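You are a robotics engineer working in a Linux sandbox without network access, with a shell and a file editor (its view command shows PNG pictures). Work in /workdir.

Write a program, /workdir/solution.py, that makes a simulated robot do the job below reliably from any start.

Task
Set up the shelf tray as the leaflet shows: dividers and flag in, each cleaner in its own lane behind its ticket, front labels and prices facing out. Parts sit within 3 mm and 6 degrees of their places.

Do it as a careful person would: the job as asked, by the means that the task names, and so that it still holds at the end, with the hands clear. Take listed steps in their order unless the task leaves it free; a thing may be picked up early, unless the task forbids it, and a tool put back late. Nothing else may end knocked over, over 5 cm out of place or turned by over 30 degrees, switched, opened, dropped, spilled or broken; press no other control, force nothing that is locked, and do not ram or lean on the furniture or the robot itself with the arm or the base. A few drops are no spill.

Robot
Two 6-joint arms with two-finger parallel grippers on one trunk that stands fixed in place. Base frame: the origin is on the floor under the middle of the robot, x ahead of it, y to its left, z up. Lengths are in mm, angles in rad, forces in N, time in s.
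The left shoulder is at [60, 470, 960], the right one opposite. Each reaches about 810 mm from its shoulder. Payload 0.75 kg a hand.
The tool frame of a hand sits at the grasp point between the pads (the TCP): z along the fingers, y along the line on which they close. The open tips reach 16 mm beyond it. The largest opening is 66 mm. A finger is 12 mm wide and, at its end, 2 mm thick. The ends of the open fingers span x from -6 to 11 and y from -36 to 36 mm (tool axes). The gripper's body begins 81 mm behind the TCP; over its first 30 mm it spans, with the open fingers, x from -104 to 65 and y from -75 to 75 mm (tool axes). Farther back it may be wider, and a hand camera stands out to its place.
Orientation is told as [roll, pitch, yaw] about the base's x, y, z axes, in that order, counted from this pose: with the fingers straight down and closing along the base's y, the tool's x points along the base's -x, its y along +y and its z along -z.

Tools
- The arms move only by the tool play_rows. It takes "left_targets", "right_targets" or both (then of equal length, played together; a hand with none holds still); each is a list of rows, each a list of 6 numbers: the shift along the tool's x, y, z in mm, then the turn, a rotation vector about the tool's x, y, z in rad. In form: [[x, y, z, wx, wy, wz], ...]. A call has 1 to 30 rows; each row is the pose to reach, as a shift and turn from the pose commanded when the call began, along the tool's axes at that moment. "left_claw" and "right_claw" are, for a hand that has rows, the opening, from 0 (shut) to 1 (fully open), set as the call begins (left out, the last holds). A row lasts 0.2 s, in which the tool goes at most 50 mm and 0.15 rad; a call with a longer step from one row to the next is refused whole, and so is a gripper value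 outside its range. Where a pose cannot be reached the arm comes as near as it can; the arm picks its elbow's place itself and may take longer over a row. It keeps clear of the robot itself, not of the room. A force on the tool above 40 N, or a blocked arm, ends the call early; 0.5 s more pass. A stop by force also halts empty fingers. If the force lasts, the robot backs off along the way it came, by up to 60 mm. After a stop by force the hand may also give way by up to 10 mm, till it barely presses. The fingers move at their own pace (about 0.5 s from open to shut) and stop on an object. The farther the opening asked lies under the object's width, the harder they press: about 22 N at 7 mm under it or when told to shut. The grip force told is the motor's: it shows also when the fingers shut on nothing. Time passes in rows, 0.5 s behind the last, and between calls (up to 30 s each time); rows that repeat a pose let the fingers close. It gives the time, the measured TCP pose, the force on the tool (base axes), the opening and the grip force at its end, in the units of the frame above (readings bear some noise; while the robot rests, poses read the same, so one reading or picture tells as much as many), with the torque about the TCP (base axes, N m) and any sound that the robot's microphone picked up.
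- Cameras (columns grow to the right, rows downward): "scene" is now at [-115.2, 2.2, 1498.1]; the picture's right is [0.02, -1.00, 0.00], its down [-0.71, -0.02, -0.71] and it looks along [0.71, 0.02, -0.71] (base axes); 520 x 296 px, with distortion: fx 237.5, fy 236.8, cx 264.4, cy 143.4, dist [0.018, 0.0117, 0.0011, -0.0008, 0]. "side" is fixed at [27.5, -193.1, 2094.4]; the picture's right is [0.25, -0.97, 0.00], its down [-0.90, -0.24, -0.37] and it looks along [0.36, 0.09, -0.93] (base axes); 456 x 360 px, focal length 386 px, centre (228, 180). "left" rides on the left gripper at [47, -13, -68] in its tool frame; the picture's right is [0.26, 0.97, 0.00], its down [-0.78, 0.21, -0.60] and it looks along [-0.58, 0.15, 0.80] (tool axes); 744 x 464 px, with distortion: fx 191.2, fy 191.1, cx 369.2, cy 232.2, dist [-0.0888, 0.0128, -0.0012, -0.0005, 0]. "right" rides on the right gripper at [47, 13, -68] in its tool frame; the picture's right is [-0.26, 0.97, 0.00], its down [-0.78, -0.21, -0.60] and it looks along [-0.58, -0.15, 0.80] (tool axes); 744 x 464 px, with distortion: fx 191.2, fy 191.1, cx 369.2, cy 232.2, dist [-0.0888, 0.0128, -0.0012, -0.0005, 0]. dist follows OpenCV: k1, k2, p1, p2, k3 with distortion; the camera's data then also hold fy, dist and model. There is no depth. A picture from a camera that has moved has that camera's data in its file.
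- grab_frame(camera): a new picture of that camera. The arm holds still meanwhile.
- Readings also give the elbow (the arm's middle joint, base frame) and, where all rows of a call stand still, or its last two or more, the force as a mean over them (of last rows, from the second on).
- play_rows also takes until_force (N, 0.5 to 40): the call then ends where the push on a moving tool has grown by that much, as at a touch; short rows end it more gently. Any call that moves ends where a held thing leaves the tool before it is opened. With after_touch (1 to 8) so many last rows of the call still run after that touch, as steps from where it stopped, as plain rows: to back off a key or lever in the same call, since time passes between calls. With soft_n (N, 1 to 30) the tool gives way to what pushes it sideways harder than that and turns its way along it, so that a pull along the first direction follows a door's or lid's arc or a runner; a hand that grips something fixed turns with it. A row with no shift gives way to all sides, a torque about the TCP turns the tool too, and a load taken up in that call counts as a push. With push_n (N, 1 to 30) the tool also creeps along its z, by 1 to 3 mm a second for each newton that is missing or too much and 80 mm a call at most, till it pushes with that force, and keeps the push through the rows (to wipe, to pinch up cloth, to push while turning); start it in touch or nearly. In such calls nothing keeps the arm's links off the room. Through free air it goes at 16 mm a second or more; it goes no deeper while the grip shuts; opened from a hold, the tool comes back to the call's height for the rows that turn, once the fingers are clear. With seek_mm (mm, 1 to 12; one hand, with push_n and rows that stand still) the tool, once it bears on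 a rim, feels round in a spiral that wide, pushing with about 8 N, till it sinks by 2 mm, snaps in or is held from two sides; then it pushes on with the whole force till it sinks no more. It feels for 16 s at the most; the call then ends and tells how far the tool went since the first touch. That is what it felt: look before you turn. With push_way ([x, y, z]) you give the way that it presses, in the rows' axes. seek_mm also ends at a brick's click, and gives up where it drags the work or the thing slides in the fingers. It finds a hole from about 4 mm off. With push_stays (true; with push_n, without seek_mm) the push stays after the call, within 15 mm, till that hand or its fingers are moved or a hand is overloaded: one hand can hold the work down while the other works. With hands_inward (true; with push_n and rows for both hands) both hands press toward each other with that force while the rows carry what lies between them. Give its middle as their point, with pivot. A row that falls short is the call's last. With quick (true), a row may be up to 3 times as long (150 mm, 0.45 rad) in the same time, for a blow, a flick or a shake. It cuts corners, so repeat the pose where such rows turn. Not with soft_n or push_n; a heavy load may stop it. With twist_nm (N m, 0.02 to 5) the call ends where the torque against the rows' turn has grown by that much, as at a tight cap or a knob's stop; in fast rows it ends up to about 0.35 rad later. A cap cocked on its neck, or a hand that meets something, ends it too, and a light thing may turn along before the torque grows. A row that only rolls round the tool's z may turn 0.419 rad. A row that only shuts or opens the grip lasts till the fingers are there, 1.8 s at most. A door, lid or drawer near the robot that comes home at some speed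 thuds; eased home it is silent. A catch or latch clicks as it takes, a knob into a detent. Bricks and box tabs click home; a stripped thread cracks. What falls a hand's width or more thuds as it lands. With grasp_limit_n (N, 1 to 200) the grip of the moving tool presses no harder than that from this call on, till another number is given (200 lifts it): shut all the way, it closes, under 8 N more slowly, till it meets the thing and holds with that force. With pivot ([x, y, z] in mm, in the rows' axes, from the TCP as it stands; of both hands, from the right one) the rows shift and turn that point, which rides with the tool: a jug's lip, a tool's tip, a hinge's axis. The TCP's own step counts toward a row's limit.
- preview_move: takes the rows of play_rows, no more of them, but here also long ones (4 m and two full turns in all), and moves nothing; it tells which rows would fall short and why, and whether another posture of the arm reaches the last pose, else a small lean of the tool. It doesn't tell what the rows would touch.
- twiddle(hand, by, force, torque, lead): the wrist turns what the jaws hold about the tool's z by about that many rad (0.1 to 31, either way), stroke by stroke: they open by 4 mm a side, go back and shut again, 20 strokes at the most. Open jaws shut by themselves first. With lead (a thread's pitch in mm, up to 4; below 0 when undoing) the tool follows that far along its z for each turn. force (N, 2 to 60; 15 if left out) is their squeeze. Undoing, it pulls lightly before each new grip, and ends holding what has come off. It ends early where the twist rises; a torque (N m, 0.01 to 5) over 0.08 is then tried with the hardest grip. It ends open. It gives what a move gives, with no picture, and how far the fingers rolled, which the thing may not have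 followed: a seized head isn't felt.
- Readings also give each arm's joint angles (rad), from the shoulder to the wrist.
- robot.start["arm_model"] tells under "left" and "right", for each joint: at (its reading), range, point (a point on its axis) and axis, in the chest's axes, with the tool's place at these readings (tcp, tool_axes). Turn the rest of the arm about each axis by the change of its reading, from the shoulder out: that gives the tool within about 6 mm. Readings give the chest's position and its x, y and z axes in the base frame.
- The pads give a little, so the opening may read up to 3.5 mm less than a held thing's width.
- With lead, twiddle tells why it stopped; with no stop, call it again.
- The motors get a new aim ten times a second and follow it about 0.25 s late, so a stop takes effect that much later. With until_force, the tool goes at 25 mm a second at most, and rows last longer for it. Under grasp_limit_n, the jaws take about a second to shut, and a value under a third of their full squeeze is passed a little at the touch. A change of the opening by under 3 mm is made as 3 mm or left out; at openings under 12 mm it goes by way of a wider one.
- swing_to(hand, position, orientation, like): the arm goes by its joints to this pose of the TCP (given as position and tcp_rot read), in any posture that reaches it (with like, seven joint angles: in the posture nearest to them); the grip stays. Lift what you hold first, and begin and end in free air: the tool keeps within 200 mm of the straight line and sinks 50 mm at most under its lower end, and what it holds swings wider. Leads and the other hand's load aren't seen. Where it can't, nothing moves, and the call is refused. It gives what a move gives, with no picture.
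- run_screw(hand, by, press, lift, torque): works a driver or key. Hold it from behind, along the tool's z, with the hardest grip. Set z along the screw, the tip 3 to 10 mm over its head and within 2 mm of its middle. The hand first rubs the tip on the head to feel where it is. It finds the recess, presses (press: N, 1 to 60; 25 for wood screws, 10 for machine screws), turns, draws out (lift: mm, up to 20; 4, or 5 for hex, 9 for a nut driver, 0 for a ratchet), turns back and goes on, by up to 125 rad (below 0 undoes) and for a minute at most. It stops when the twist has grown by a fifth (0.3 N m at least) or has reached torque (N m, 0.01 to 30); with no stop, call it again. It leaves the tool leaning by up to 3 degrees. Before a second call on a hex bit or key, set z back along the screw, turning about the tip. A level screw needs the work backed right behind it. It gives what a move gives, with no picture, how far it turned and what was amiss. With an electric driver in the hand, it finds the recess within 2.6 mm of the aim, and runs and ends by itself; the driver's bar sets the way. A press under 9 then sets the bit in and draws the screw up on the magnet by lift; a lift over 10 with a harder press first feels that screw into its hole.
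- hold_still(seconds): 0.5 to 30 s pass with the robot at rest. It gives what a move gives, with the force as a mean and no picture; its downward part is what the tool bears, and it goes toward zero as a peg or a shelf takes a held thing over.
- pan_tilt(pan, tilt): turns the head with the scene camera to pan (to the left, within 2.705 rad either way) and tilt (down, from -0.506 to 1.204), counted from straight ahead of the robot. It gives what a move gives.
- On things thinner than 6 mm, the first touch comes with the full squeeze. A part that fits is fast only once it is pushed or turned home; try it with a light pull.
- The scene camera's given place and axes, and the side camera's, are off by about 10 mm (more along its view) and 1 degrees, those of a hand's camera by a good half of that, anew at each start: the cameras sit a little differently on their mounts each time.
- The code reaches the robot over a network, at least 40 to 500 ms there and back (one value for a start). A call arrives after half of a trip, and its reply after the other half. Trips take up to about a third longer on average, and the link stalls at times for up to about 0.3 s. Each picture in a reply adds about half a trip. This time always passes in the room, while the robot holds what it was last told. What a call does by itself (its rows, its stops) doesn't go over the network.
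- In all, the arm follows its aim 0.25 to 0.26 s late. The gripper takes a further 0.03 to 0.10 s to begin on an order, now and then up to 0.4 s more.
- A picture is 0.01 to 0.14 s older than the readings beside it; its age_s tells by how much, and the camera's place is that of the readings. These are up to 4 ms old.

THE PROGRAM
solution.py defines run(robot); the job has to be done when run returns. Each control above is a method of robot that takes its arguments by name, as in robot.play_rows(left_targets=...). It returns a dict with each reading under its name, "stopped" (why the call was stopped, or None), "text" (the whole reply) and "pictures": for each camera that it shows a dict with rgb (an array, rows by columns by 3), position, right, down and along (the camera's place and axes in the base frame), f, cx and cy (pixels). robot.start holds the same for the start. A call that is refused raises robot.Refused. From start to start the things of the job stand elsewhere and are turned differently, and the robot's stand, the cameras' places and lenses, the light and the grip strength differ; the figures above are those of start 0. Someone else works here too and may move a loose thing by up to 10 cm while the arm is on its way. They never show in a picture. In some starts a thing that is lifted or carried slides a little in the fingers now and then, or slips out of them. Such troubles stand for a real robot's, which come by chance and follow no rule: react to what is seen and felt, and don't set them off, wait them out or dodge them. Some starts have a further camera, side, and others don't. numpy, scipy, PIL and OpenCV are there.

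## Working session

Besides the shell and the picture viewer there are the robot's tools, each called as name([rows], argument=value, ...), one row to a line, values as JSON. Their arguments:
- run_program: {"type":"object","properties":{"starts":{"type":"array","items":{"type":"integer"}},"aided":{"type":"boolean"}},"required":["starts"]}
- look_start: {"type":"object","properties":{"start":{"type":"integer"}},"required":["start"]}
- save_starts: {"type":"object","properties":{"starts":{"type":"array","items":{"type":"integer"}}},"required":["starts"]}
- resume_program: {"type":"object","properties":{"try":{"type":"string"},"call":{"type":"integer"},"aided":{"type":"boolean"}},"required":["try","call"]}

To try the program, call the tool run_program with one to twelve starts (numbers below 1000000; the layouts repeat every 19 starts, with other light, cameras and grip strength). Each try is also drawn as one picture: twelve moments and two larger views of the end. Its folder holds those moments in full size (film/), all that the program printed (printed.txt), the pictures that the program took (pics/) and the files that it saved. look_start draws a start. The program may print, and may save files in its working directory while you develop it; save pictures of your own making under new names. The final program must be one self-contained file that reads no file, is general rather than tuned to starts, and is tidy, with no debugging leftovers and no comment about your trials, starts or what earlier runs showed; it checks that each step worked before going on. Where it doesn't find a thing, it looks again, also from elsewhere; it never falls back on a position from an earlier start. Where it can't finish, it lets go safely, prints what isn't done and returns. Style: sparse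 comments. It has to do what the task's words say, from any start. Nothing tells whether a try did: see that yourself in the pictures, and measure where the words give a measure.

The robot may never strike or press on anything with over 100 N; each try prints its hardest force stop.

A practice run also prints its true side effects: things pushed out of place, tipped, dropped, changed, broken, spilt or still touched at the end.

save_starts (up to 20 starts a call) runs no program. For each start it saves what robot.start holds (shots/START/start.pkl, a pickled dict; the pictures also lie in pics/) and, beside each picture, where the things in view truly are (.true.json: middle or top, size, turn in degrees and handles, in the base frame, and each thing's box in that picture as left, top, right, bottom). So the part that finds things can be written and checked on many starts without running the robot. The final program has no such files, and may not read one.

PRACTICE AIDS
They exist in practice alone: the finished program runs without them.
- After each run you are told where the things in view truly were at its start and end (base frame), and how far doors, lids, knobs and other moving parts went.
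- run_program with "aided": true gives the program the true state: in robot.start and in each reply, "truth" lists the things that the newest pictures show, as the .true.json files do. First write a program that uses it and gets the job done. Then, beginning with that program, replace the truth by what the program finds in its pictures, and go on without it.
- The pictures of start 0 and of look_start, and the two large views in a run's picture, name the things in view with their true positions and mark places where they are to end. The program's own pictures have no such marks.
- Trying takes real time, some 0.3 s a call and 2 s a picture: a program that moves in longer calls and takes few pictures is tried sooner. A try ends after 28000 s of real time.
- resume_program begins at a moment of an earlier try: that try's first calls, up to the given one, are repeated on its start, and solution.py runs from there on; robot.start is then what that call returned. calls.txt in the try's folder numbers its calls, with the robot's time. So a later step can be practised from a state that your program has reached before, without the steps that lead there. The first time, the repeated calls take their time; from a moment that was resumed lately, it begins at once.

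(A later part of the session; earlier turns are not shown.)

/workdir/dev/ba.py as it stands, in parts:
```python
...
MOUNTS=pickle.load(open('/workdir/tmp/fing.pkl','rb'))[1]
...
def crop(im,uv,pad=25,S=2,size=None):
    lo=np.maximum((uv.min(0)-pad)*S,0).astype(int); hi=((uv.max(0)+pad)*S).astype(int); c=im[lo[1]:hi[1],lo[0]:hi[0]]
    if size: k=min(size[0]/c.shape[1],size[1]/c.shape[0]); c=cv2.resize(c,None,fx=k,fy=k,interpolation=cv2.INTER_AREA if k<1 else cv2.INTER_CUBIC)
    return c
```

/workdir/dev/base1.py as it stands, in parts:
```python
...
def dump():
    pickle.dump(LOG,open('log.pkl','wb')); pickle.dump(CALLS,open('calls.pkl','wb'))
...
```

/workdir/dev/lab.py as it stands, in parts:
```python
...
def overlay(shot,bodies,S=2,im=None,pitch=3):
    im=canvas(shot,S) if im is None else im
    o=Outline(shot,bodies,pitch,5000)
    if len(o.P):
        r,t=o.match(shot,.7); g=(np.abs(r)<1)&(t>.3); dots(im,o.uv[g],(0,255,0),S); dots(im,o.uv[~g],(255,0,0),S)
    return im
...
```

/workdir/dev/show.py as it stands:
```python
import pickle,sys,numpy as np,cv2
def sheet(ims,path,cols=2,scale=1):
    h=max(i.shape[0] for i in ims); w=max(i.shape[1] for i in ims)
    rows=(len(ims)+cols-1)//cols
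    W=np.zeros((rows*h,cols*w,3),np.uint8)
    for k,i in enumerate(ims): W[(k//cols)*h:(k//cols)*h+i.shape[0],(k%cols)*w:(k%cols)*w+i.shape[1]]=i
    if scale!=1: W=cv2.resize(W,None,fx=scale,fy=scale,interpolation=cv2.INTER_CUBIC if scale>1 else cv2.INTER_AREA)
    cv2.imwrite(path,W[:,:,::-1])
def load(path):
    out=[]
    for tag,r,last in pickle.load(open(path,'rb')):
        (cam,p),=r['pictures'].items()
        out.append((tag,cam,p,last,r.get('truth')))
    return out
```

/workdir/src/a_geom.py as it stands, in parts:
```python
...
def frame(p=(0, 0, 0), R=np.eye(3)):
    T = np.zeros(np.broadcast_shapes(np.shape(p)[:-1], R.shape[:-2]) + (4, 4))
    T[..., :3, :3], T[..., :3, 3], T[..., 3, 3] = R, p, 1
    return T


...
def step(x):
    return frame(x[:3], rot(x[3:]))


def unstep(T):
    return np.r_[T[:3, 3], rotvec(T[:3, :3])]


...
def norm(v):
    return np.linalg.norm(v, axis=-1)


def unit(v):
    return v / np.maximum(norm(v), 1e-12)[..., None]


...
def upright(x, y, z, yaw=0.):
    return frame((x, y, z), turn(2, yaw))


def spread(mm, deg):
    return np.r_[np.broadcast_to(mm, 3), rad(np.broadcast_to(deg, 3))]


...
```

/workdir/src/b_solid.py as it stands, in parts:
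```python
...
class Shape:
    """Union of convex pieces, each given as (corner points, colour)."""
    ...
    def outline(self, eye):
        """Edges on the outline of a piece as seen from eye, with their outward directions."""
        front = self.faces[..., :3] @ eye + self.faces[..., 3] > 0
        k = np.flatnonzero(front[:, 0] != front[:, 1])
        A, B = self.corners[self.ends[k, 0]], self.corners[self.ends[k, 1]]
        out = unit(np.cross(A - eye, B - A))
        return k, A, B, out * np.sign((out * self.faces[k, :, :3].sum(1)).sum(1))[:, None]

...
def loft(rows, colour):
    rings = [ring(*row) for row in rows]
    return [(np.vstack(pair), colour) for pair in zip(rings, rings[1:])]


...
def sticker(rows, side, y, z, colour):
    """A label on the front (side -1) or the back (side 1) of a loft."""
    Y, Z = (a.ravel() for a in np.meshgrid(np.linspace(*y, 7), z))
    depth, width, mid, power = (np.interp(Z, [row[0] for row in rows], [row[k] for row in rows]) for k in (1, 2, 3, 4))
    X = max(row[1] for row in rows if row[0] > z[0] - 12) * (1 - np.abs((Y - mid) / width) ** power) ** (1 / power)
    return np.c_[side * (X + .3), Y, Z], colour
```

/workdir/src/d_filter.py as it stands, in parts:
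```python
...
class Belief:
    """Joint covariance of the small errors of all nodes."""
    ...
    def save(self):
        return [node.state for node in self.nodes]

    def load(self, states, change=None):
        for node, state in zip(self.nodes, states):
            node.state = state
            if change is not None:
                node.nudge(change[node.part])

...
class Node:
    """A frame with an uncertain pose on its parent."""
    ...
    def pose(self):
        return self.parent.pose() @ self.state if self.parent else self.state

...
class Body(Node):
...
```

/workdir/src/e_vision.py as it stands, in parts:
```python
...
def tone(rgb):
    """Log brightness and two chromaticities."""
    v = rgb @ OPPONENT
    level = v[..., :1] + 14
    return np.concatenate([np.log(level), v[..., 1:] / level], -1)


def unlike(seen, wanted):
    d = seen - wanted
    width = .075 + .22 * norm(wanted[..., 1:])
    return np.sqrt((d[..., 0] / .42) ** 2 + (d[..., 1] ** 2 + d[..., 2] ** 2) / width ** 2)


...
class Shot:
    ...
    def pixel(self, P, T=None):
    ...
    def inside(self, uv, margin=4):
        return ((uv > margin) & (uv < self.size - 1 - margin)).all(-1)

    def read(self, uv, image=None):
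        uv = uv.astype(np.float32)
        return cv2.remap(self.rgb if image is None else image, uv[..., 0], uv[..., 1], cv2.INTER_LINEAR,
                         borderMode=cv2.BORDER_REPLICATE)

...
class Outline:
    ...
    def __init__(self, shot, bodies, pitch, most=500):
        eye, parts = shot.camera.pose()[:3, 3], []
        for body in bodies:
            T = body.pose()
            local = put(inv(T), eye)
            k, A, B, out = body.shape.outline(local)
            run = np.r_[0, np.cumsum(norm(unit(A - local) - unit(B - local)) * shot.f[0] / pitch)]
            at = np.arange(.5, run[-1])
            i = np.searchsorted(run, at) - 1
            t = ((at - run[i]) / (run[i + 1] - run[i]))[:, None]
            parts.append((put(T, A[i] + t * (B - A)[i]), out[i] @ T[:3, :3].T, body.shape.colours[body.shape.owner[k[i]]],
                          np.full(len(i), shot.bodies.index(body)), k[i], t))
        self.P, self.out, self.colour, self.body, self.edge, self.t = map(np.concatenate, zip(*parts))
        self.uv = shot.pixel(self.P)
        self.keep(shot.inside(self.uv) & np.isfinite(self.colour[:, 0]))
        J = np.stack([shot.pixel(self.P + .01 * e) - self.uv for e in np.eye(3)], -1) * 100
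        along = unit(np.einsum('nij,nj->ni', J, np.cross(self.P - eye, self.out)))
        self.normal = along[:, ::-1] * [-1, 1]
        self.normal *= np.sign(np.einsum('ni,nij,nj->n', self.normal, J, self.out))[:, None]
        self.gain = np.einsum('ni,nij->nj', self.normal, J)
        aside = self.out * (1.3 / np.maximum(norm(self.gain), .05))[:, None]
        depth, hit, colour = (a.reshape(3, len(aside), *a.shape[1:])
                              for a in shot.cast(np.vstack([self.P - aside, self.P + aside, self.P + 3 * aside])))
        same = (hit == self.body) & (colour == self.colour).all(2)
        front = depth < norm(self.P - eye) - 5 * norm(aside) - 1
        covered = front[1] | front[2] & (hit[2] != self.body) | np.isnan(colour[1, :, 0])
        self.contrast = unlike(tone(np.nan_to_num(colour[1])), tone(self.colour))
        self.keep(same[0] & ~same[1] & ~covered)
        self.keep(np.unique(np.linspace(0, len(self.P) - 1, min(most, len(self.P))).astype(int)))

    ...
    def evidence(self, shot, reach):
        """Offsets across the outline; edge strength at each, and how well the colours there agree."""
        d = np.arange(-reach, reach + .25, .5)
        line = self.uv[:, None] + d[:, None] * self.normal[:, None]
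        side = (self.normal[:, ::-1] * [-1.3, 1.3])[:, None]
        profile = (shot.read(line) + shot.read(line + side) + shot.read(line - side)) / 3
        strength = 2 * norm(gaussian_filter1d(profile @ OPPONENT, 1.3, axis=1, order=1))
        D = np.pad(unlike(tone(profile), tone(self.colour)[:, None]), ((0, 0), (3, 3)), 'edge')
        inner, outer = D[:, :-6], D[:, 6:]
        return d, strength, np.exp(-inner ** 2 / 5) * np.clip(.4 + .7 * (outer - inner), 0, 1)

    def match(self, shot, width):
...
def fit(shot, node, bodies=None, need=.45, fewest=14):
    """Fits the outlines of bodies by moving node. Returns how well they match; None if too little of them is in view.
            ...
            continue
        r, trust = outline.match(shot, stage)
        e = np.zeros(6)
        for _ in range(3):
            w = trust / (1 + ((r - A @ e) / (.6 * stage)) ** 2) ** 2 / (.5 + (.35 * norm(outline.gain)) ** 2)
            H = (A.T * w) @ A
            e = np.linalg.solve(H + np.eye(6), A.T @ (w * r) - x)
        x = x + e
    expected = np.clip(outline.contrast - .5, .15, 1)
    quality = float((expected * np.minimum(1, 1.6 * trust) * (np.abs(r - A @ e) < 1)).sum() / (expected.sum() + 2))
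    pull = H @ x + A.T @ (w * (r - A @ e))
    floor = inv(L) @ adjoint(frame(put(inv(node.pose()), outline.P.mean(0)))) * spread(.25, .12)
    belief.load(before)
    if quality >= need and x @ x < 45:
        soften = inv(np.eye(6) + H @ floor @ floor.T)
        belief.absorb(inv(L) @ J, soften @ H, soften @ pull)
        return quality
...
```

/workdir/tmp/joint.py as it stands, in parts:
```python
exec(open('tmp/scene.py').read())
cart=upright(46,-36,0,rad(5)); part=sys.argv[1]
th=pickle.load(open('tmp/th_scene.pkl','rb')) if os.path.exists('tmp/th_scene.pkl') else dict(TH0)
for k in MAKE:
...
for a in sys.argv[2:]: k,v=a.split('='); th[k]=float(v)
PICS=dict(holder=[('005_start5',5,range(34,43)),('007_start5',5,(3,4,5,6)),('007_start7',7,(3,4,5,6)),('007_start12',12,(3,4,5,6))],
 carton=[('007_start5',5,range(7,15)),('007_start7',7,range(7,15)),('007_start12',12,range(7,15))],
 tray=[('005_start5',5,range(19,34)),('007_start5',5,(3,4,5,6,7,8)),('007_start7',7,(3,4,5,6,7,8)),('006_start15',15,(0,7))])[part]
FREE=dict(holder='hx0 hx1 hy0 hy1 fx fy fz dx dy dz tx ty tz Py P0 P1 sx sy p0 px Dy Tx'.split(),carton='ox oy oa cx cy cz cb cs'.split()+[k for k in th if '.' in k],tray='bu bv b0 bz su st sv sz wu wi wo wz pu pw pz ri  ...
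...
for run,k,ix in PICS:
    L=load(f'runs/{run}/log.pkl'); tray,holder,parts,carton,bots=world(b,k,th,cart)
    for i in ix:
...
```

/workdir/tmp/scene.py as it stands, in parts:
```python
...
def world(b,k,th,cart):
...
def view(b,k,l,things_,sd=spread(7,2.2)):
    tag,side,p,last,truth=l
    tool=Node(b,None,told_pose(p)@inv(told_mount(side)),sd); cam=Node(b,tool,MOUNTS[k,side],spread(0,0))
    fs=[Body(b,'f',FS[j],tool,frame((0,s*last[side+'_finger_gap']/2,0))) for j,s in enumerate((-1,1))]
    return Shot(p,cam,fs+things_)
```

View /workdir/tmp/a.png

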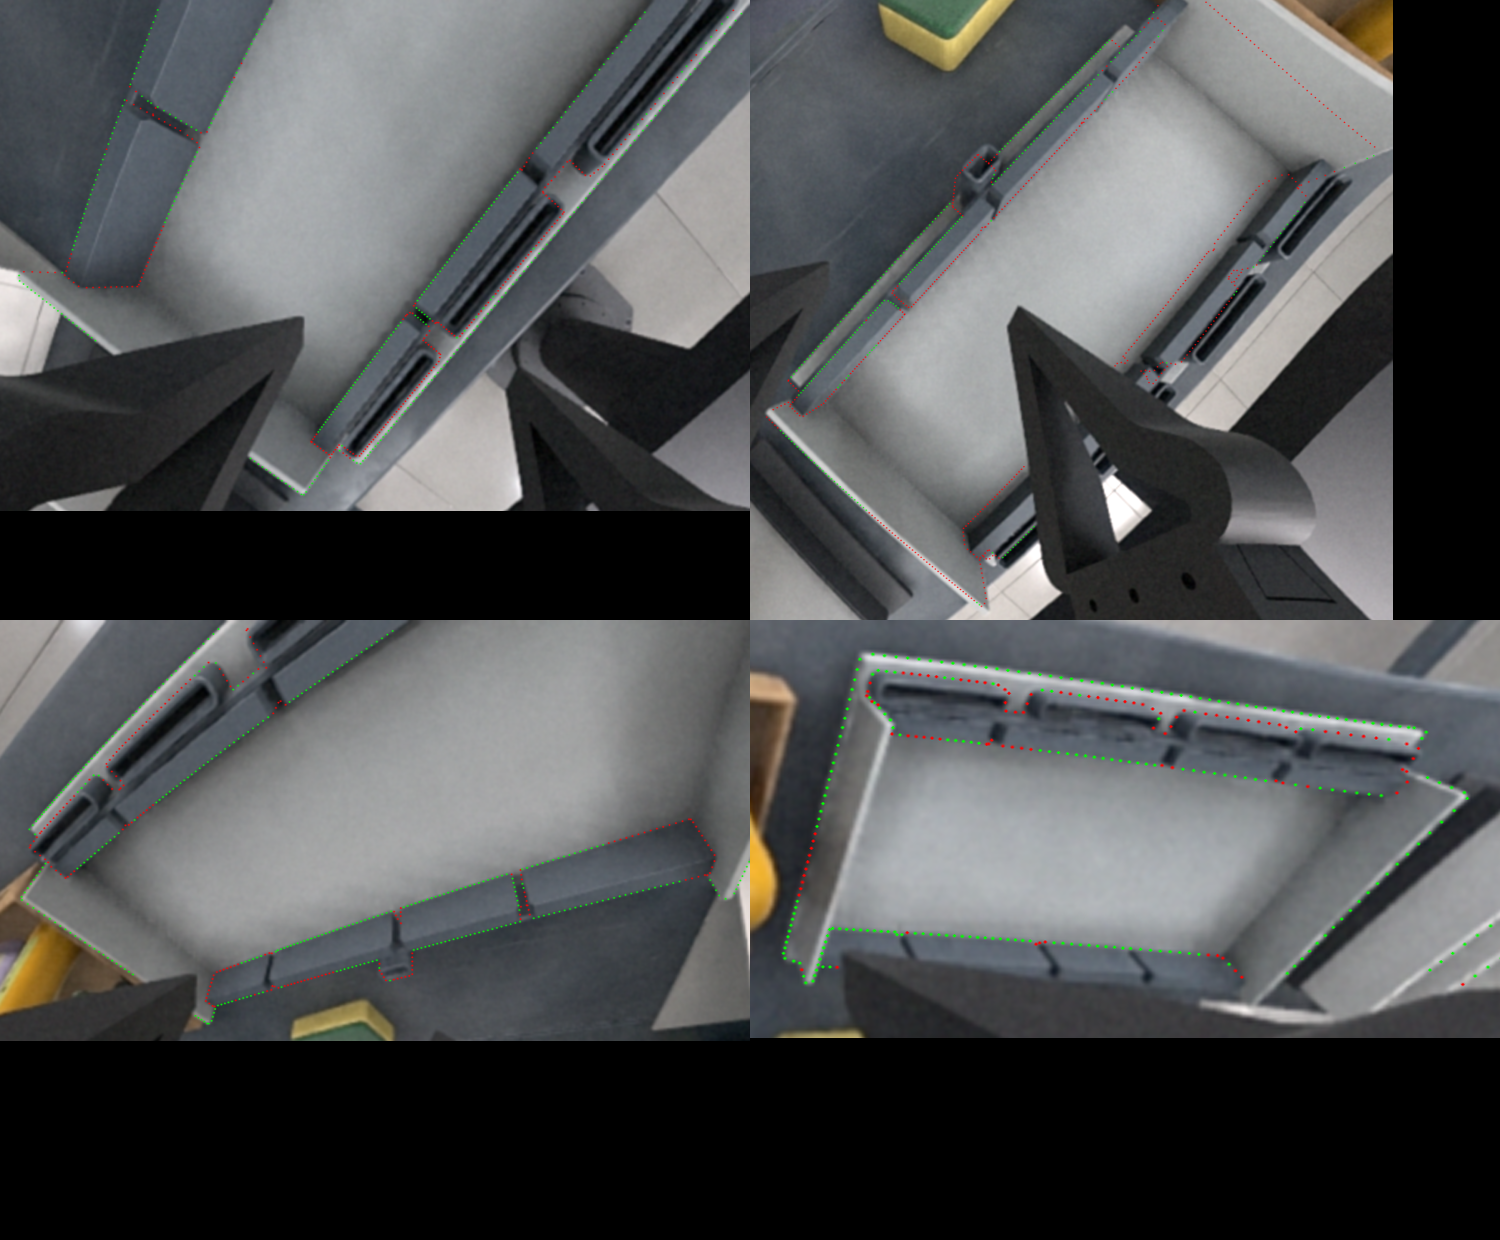

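```bash
cd /workdir && python3 - <<'EOF'
import pickle
for k in ('bleach','toilet','bath','jug'): print(k,{n:round(float(v),1) for n,v in pickle.load(open(f'tmp/th_{k}.pkl','rb')).items()})
EOF
cat > src/c_models.py <<'EOF'


# ---------------------------------------------------------------- the things (x ahead, y left, origin under the middle)

TABLE_Z = 876.
TABLE, GREY, PALE, SLATE, SHADE = (65, 72, 82), (120, 125, 128), (185, 188, 190), (80, 90, 102), (30, 33, 38)
WHITE, BLACK, CARD, UNSEEN = (145, 147, 146), (36, 36, 38), (135, 100, 70), (np.nan,) * 3
SLOTS, LANES = (79.2, 7.3, -94.8), (121.2, 43.3, -43.6, -129.)
POCKET_X, SOCKET_X, FLOOR_Z, FRONT_Z, BACK_Z, SOCKET_Z = -80.4, 82., 12., 28., 41.5, 48.
DIVIDER_SEATS, TICKET_SEATS = [(-50, y) for y in (-118, -158, -198)], [(x, y) for x in (-60, -105) for y in (10, -61)]


def tray_pieces():
    pieces = [box((-90.8, 90.8), (-167.2, 167.2), (3, FLOOR_Z), GREY),
              box((-74, -62), (-161.5, 161.5), (FLOOR_Z, FRONT_Z), SLATE),
              box((62.5, 73), (-161.5, 161.5), (FLOOR_Z, BACK_Z), SLATE),
              box((73, SOCKET_X + 6), (-9, 9), (FLOOR_Z, SOCKET_Z), SLATE),
              box((SOCKET_X - 3.5, SOCKET_X + 3.5), (-6.5, 6.5), (40, SOCKET_Z + .1), SHADE)]
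    for s in (-1, 1):
        pieces += [box((-74.3, 74.3), (161.5 * s, 165.4 * s), (FLOOR_Z, 56.5), GREY),
                   box((-74.3, 74.3), (161.5 * s, 165.4 * s), (56.5, 56.7), PALE)]
    for y in LANES:
        pieces += [box((-85.5, -74), (y - 32.7, y + 32.7), (FLOOR_Z, 27), SLATE),
                   box((POCKET_X - 2.4, POCKET_X + 2.4), (y - 30.3, y + 30.3), (20, 27.1), SHADE)]
    for y in SLOTS:
        pieces += [box((-71.5, -61.9), (y - 2.3, y + 2.3), (FLOOR_Z, FRONT_Z + .1), SHADE),
                   box((62.4, 71.5), (y - 2.3, y + 2.3), (FLOOR_Z, BACK_Z + .1), SHADE)]
    return pieces


def holder_pieces():
    return ([box((-123.6, 25), (-218, 46.4), (0, 8), BLACK), box((-5, 5), (-9.5, 9.5), (8, 41), BLACK)]
            + [box((x - 73.3, x + 73.3), (y - 4.2, y + 4.2), (8, 25.5), BLACK) for x, y in DIVIDER_SEATS]
            + [box((x - 4.2, x + 4.2), (y - 33, y + 33), (8, 24.5), BLACK) for x, y in TICKET_SEATS])


def carton_pieces():
    return ([box((-89.7, 89.7), (-174.7, 174.7), (0, 4), (85, 62, 45))]
            + [box((s * 89.7, s * 87), (-174.7, 174.7), (0, 36), CARD) for s in (-1, 1)]
            + [box((-89.7, 89.7), (s * 174.7, s * 172), (0, 36), CARD) for s in (-1, 1)])


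def divider_pieces():
    return [box((-71, 71), (-2, 2), (0, 64.8), WHITE), box((-71, 71), (-2, 2), (64.8, 65), PALE)]


def ticket_pieces(colour):
    return [box((-2, 2), (-30, 30), (0, 50), colour), box((-2.2, -2), (-27.2, 27.2), (20.7, 45.4), (170, 170, 165))]


def flag_pieces():
    return [box((-3, 3), (-6.3, 6.3), (0, 179), (175, 177, 176)), box((-2, 2), (-44, 44), (179, 235), (190, 40, 35))]


def bottle_pieces(rows, colour, cap, cap_colour, labels=(), label_colour=None):
    low, high, wide, narrow, y = cap
    return (loft(rows, colour) + loft([(low, wide, wide, y, 2), (high, narrow, narrow, y, 2)], cap_colour)
            + [sticker(rows, side, *label, label_colour) for side, label in zip((-1, 1), labels)])


def finger_pieces(s):
    def section(z, x, y):
        return box(x, (y[0] * s, y[1] * s), (z,), None)[0]

    tip = [section(16, (-1.2, 8.2), (0, 2)), section(-27, (17.1,), (3.4, 19.8)), section(-47, (-23.7,), (6.1, 20))]
    root = [section(-25, (-12, 16.8), (5, 19)), section(-41, (-17, 22), (6.5, 32)),
            section(-53, (-24, 22), (6.5, 33)), section(-76, (-20, 22), (7, 28))]
    return [(np.vstack(tip), BLACK), (np.vstack(root), UNSEEN)]
EOF
cat > tmp/sw.py <<'EOF'
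exec(open('dev/lab.py').read())
L=load('runs/005_start5/log.pkl'); th,Tt,Ws=pickle.load(open('tmp/tray_th3.pkl','rb'))
FS=[Shape(finger_pieces(s)) for s in (-1,1)]; TS=Shape(tray_pieces())
rng=np.random.default_rng(0); sd=spread(float(sys.argv[1]),float(sys.argv[2])); R=[]; t0=time.time(); ims=[]
for i,W in list(zip(range(19,47),Ws))[:15]:
    row=[]
    for rep in range(int(sys.argv[3])):
        b=Belief(); tray=Body(b,'tray',TS,None,Tt); true=W@inv(MOUNTS[5,'left'])
        tool=Node(b,None,true@step(sd*rng.standard_normal(6)*(rep>0)),sd if rep else sd/10); cam=Node(b,tool,MOUNTS[5,'left'],spread(0,0))
        sh=Shot(L[i][2],cam,[tray]+[Body(b,'f',FS[j],tool,frame((0,s*33,0))) for j,s in enumerate((-1,1))])
        q=fit(sh,tray,need=.01)
        if rep==0: ref=tool.pose(); q0=q; ims.append(overlay(sh,[tray],1)); continue
        e=unstep(inv(ref)@tool.pose()); R.append((q or 0,norm(e[:3]),np.degrees(norm(e[3:])),q0)); row.append(f'{q or 0:.2f}/{norm(e[:3]):.1f}')
    print(i,f'{q0:.2f}',' '.join(row))
R=np.array(R); ok=R[:,1]<1.5; print('success',ok.mean(),'q ok',np.percentile(R[ok,0],[0,10,50]),'q bad',np.sort(R[~ok,0])[::-1][:12],(time.time()-t0)/len(R))
sheet([ims[i] for i in (1,4,5,7)],'tmp/a.png')
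EOF
python3 tmp/sw.py 6 2 9
```

```text
bleach {'c0': 136.8, 'c1': 152.0, 'cr': 11.9, 'ct': 10.9, 'l0': 18.2, 'l1': 64.0, 'z0': 0.0, 'd0': 20.0, 'z1': 3.0, 'd1': 23.7, 'z2': 9.0, 'd2': 26.2, 'z3': 69.2, 'd3': 26.2, 'z4': 75.0, 'd4': 25.0, 'z5': 83.1, 'd5': 21.1, 'z6': 99.0, 'd6': 26.0, 'z7': 115.0, 'd7': 25.2, 'z8': 126.3, 'd8': 20.4, 'z9': 136.9, 'd9': 11.1}
toilet {'p': 3.3, 'p5': 2.2, 'p6': 2.0, 'c0': 128.3, 'c1': 139.3, 'cr': 12.8, 'ct': 11.6, 'cy': 17.1, 'ly0': -15.0, 'ly1': 28.5, 'l0': 10.2, 'l1': 93.4, 'z0': 0.0, 'd0': 15.7, 'w0': 29.4, 'y0': 0.0, 'z1': 5.0, 'd1': 17.8, 'w1': 32.0, 'y1': 0.0, 'z2': 40.0, 'd2': 18.1, 'w2': 33.7, 'y2': 0.0, 'z3': 84.9, 'd3': 17.1, 'w3': 34.0, 'y3': 0.9, 'z4': 96.3, 'd4': 16.2, 'w4': 28.7, 'y4': 6.1, 'z5': 115.1, 'd5': 14.8, 'w5': 18.8, 'y5': 17.5, 'z6': 128.0, 'd6': 12.2, 'w6': 12.1, 'y6': 17.8, 'by0': -14.4, 'by1': 27.5, 'b0': 11.8, 'b1': 91.1}
bath {'p': 3.3, 'p6': 2.4, 'p7': 2.0, 'c0': 155.3, 'c1': 179.0, 'cr': 13.5, 'ct': 11.8, 'l0': 29.6, 'l1': 119.8, 'z0': 0.0, 'd0': 12.7, 'w0': 23.2, 'z1': 5.0, 'd1': 16.5, 'w1': 27.2, 'z2': 20.0, 'd2': 16.4, 'w2': 26.6, 'z3': 68.5, 'd3': 16.0, 'w3': 24.4, 'z4': 119.8, 'd4': 16.2, 'w4': 26.3, 'z5': 140.1, 'd5': 16.2, 'w5': 27.7, 'z6': 149.2, 'd6': 14.5, 'w6': 19.9, 'z7': 153.5, 'd7': 11.9, 'w7': 11.9, 'ly0': -18.9, 'ly1': 19.4, 'by0': -18.6, 'by1': 18.2, 'b0': 31.3, 'b1': 117.8}
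jug {'p': 4.2, 'p4': 3.5, 'p5': 2.2, 'p6': 2.0, 'c0': 165.1, 'c1': 186.0, 'cr': 12.5, 'ct': 10.8, 'cy': 3.8, 'ly0': -11.7, 'ly1': 36.0, 'l0': 23.7, 'l1': 124.5, 'z0': 0.0, 'd0': 15.2, 'w0': 32.2, 'y0': 0.0, 'z1': 6.0, 'd1': 20.1, 'w1': 36.9, 'y1': 0.0, 'z2': 20.0, 'd2': 21.3, 'w2': 42.8, 'y2': 0.0, 'z3': 137.5, 'd3': 21.1, 'w3': 43.3, 'y3': -0.5, 'z4': 153.4, 'd4': 19.8, 'w4': 36.6, 'y4': 2.8, 'z5': 161.8, 'd5': 17.4, 'w5': 24.7, 'y5': 4.4, 'z6': 165.7, 'd6': 12.2, 'w6': 12.8, 'y6': 3.6, 'by0': -11.8, 'by1': 35.2, 'b0': 25.1, 'b1': 122.2}
19 0.49 0.50/0.8 0.49/0.3 0.50/0.8 0.50/0.7 0.49/0.4 0.50/0.8 0.49/0.4 0.49/0.9
20 0.51 0.52/0.4 0.53/2.3 0.51/2.4 0.51/0.7 0.51/0.8 0.50/1.1 0.51/0.4 0.52/0.4
21 0.51 0.50/0.8 0.51/0.2 0.51/0.1 0.50/0.6 0.50/0.8 0.51/0.1 0.51/0.1 0.51/0.2
22 0.70 0.67/1.1 0.68/2.9 0.68/0.7 0.64/3.1 0.68/2.9 0.68/0.9 0.69/1.3 0.69/2.9
23 0.45 0.47/2.6 0.45/1.6 0.48/11.7 0.52/2.9 0.36/11.7 0.52/3.5 0.38/15.0 0.47/6.5
24 0.45 0.50/5.9 0.49/6.1 0.52/5.0 0.53/6.2 0.52/5.0 0.53/6.1 0.54/6.2 0.50/5.7
25 0.40 0.41/4.8 0.41/3.6 0.42/4.4 0.48/8.8 0.42/4.2 0.40/3.2 0.41/4.8 0.41/5.2
26 0.55 0.54/6.4 0.60/2.7 0.52/5.3 0.53/4.1 0.60/3.3 0.59/2.7 0.58/10.1 0.57/9.9
27 0.50 0.46/6.3 0.48/6.9 0.50/1.2 0.45/6.2 0.47/6.1 0.51/6.6 0.48/8.4 0.51/7.1
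28 0.59 0.59/0.8 0.59/0.9 0.59/0.9 0.58/1.0 0.57/1.0 0.59/1.0 0.57/1.1 0.57/1.0
29 0.49 0.51/2.2 0.52/2.2 0.52/2.3 0.51/2.2 0.52/2.3 0.52/2.0 0.52/2.3 0.52/2.1
30 0.55 0.57/1.0 0.57/1.2 0.58/1.4 0.58/1.2 0.57/1.5 0.57/1.3 0.59/1.5 0.57/1.4
31 0.50 0.50/0.8 0.42/2.5 0.50/0.7 0.50/0.7 0.50/0.7 0.51/0.7 0.50/0.7 0.50/0.7
32 0.74 0.72/1.8 0.70/0.4 0.74/1.9 0.73/1.7 0.73/1.9 0.73/0.3 0.72/0.7 0.74/1.8
33 0.56 0.60/1.3 0.61/1.4 0.60/1.4 0.59/1.2 0.59/1.3 0.59/1.2 0.58/1.1 0.59/1.3
success 0.5 q ok [0.49 0.5  0.54] q bad [0.74 0.74 0.73 0.73 0.72 0.69 0.68 0.68 0.64 0.6  0.6  0.59] 0.17564152677853903
```

```bash
cd /workdir && sed -i 's/ims.append(overlay(sh,\[tray\],1))/uv=sh.pixel(put(Tt,TS.corners)); ims.append(crop(overlay(sh,[tray],3,pitch=2),uv[sh.inside(uv)],10,3,(1000,800)))/; s/for i in (1,4,5,7)\]/for i in (4,5,8)]/' tmp/sw.py && python3 tmp/sw.py 6 2 2 | tail -1
```

```text
success 0.4 q ok [0.5  0.5  0.51] q bad [0.74 0.7  0.6  0.6  0.53 0.52 0.52 0.45 0.41] 0.3920066515604655
```

View /workdir/tmp/a.png

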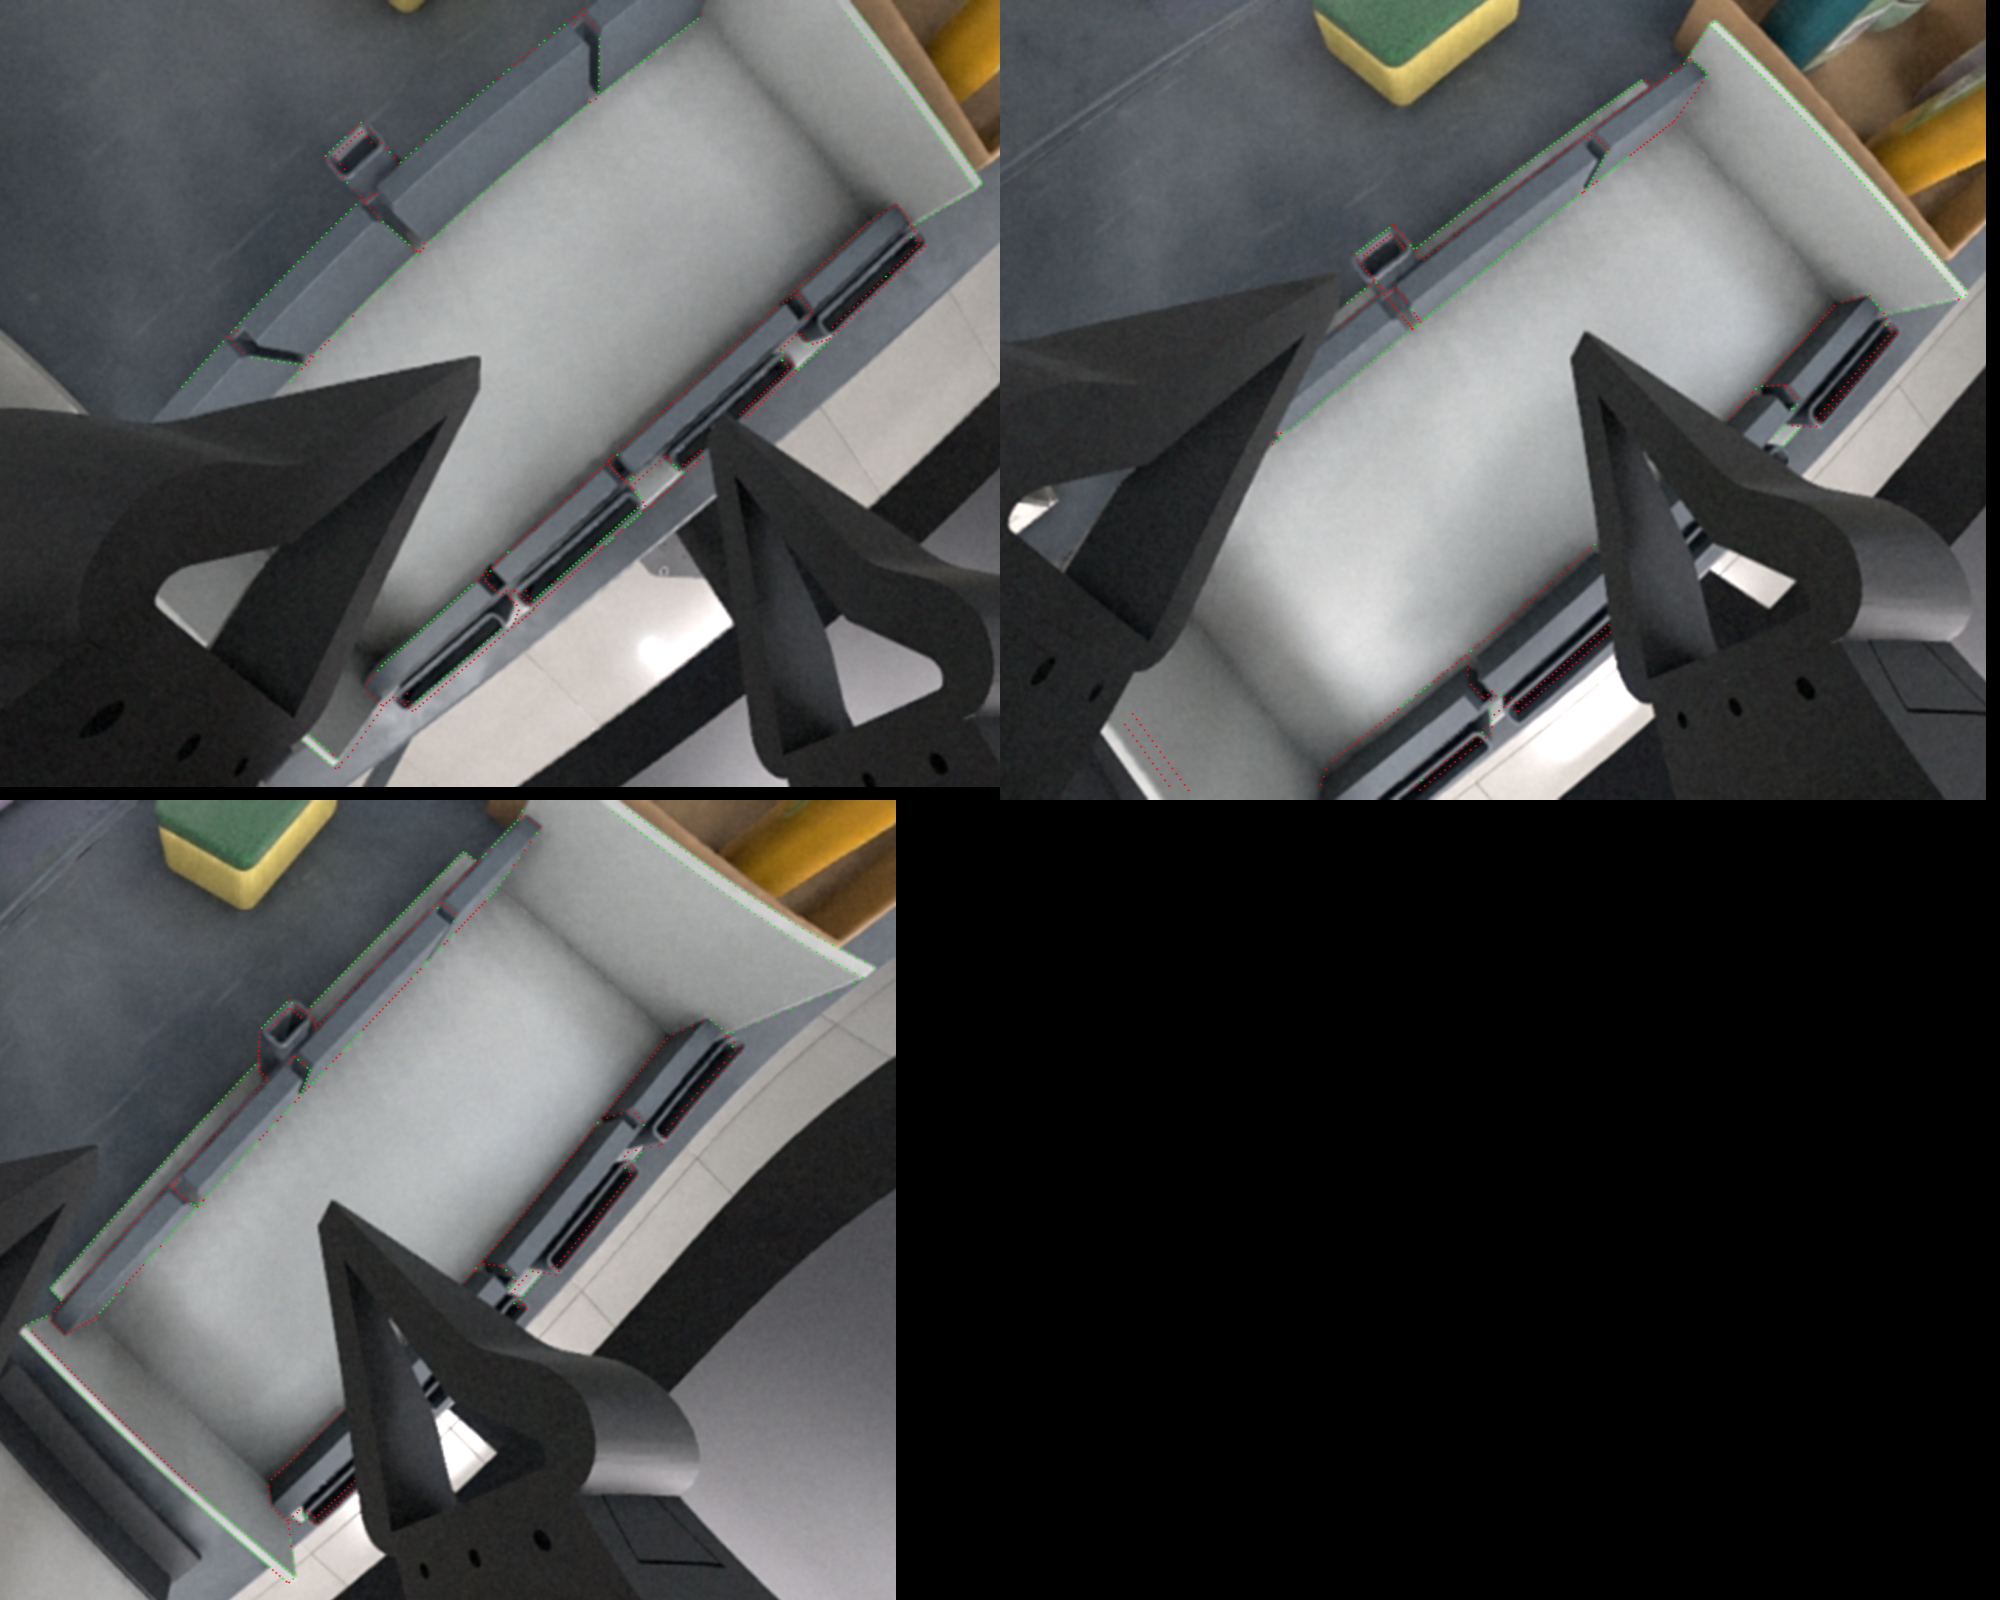

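```bash
cd /workdir && python3 - <<'EOF'
s=open('src/e_vision.py').read()
s=s.replace('''def unlike(seen, wanted):
    d = seen - wanted
    width = .075 + .22 * norm(wanted[..., 1:])
    return np.sqrt((d[..., 0] / .42) ** 2 + (d[..., 1] ** 2 + d[..., 2] ** 2) / width ** 2)
''','''def apart(seen, wanted, light=.42):
    width = .075 + .22 * norm(wanted[..., 1:])
    return (seen - wanted) / np.stack(np.broadcast_arrays(light, width, width), -1)


def unlike(seen, wanted):
    """Distance from a wanted tone, with room for shade."""
    return norm(apart(seen, wanted, np.where(seen[..., 0] < wanted[..., 0], .55, .4)))
''')
s=s.replace('''        self.contrast = unlike(tone(np.nan_to_num(colour[1])), tone(self.colour))
''','''        self.contrast, self.open = apart(tone(np.nan_to_num(colour[1])), tone(self.colour)), hit[1] < 0
''')
s=s.replace('''        D = np.pad(unlike(tone(profile), tone(self.colour)[:, None]), ((0, 0), (3, 3)), 'edge')
        inner, outer = D[:, :-6], D[:, 6:]
        return d, strength, np.exp(-inner ** 2 / 5) * np.clip(.4 + .7 * (outer - inner), 0, 1)
''','''        seen, wanted = np.pad(tone(profile), ((0, 0), (3, 3), (0, 0)), 'edge'), tone(self.colour)[:, None].astype(np.float32)
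        D, E = unlike(seen, wanted), apart(seen, wanted)
        agree = (unit(E[:, 6:] - E[:, :-6]) * unit(self.contrast)[:, None]).sum(2)
        sure = np.clip(1.6 * norm(self.contrast) - .4, 0, 1)[:, None]
        gate = .6 * (1 - sure) + sure * np.clip(.2 + agree, 0, 1)
        gate = np.maximum(gate, self.open[:, None] * np.clip(.35 + .7 * (D[:, 6:] - D[:, :-6]), 0, 1))
        return d, strength, np.exp(-D[:, :-6] ** 2 / 6) * gate
''')
s=s.replace("np.clip(outline.contrast - .5, .15, 1)","np.clip(norm(outline.contrast) - .4, .15, 1)")
open('src/e_vision.py','w').write(s)
EOF
cat > tmp/tray4.py <<'EOF'
exec(open('tmp/scene.py').read())
th_s=pickle.load(open('tmp/th_scene.pkl','rb')); cart=upright(46,-36,0,rad(5))
def mk(t):
    g=lambda k:t[k]
    p=[box((-t['bu'],t['bu']),(-t['bv'],t['bv']),(t['b0'],t['bz']),GREY),box((-74,-t['ri']),(-161.5,161.5),(t['bz'],t['rz']),SLATE),box((t['ki'],t['ko']),(-161.5,161.5),(t['bz'],t['kz']),SLATE),
       box((t['s0'],t['s1']),(-t['sv'],t['sv']),(t['bz'],t['sz']),SLATE),box((t['su']-t['st'],t['su']+t['st']),(t['so']-t['sw'],t['so']+t['sw']),(40,t['sz']+.1),SHADE)]
    for s in (-1,1): p+=[box((-t['wu'],t['wu']),(t['wi']*s,t['wo']*s),(t['bz'],t['wz']),GREY),box((-t['wu'],t['wu']),(t['wi']*s,t['wo']*s),(t['wz'],t['wz']+.2),PALE)]
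    for k in '1234':
        y=t['p'+k]; p+=[box((t['p0'],-74),(y-t['pw'],y+t['pw']),(t['bz'],t['pz']),SLATE),box((t['pu']-t['pt'],t['pu']+t['pt']),(y-t['pl'],y+t['pl']),(20,t['pz']+.1),SHADE)]
    for k in '123':
        y=t['d'+k]; p+=[box((-71.5,-t['ri']+.1),(y-t['dw'],y+t['dw']),(t['bz'],t['rz']+.1),SHADE),box((t['ki']-.1,t['de']),(y-t['dw'],y+t['dw']),(t['bz'],t['kz']+.1),SHADE)]
    return {'tray':p}
th=dict(bu=90.8,bv=167.2,b0=3,bz=12,ri=62,rz=28,ki=62.5,ko=73,kz=41.5,s0=76,s1=88,sv=9,sz=48,su=82,st=3.5,so=0,sw=6.5,wu=74.3,wi=161.5,wo=165.4,wz=56.5,p1=121.2,p2=43.3,p3=-43.6,p4=-129,p0=-85.5,pw=32.7,pz=27,pu=-80.4,pt=2.4,pl=30.3,d1=79.2,d2=7.3,d3=-94.8,dw=2.3,de=71.5)
if os.path.exists('tmp/th_tray4.pkl'): th=pickle.load(open('tmp/th_tray4.pkl','rb'))
for a in sys.argv[1:]: k,v=a.split('='); th[k]=float(v)
b=Belief(); views=[]
for run,k,ix in [('005_start5',5,range(19,35)),('007_start5',5,(3,4,5,6,7,8)),('007_start7',7,(3,4,5,6,7,8)),('007_start12',12,(3,4,6,7,8)),('006_start15',15,(0,7))]:
    L=load(f'runs/{run}/log.pkl'); tray,holder,parts,carton,bots=world(b,k,th_s,cart); tray.shape=Shape(mk(th)['tray'])
    for i in ix: sh=view(b,k,L[i],[tray,holder,carton]+parts+bots); sh.tag=(run,i); views.append((sh,tray,holder,parts,carton,bots))
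P0=b.P.copy(); good=[]
for sh,tray,holder,parts,carton,bots in views:
    s0,P=b.save(),b.P.copy(); best=(0,)
    for rep in range(4):
        b.load(s0); b.P=P.copy()
        if rep%2: fit(sh,holder,parts,need=.6); fit(sh,carton,[carton]+bots[:7],need=.5)
        q=fit(sh,tray,need=.3) or 0
        if q>best[0]: best=(q,b.save(),b.P.copy())
    b.load(best[1]); b.P=best[2]; print(sh.tag[1],f'{best[0]:.2f}',end='; '); good.append((sh,[tray]))
b.P=P0; print()
ba(b,good,mk,th,list(th),stages=(2,1.5,1,1,.7,.7),psd=1.5,pitch=2); pickle.dump(th,open('tmp/th_tray4.pkl','wb'))
pickle.dump({sh.tag:inv(B[0].pose())@sh.camera.pose() for sh,B in good},open('tmp/tray_ref.pkl','wb'))
ims=[]
for j in (1,2,5,8):
    sh,B=good[j]; uv=sh.pixel(put(B[0].pose(),B[0].shape.corners)); ims.append(crop(overlay(sh,B,3,pitch=2),uv[sh.inside(uv)],10,3,(900,700)))
sheet(ims,'tmp/a.png')
EOF
time python3 tmp/tray4.py
```

```text
19 0.59; 20 0.60; 21 0.62; 22 0.82; 23 0.46; 24 0.61; 25 0.51; 26 0.69; 27 0.61; 28 0.67; 29 0.61; 30 0.67; 31 0.68; 32 0.82; 33 0.68; 34 0.93; 3 0.80; 4 0.83; 5 0.85; 6 0.85; 7 0.84; 8 0.83; 3 0.89; 4 0.84; 5 0.86; 6 0.84; 7 0.80; 8 0.76; 3 0.80; 4 0.75; 6 0.81; 7 0.87; 8 0.87; 0 0.58; 7 0.55; 
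bu=90.56(0.06) bv=167.04(0.14) b0=-1.46(0.27) bz=7.04(0.25) ri=61.79(0.07) rz=23.43(0.26) ki=62.67(0.07) ko=74.23(0.10) kz=35.04(0.28) s0=76.25(0.86) s1=87.69(0.24) sv=9.51(0.21) sz=42.76(0.35) su=81.49(0.40) st=2.39(0.39) so=0.06(0.32) sw=6.68(0.31) wu=74.30(0.07) wi=161.65(0.10) wo=165.44(0.11) wz=51.92(0.25) p1=121.39(0.16) p2=43.17(0.12) p3=-43.57(0.13) p4=-128.99(0.16) p0=-85.46(0.06) pw=32.91(0.08) pz=22.60(0.27) pu=-80.76(0.06) pt=2.59(0.03) pl=30.55(0.13) d1=79.22(0.11) d2=7.18(0.10) d3=-95.00(0.15) dw=2.72(0.07) de=70.21(0.21)
res [0.26 0.44 0.39 0.16 0.51 0.24 0.46 0.22 0.36 0.2  0.23 0.22 0.24 0.17 0.21 0.19 0.26 0.35 0.15 0.17 0.2  0.22 0.21 0.25 0.17 0.14 0.22 0.27 0.2  0.29 0.18 0.17 0.22 0.24 0.25]
real	1m16.842s
user	1m51.423s
sys	0m1.594s
```

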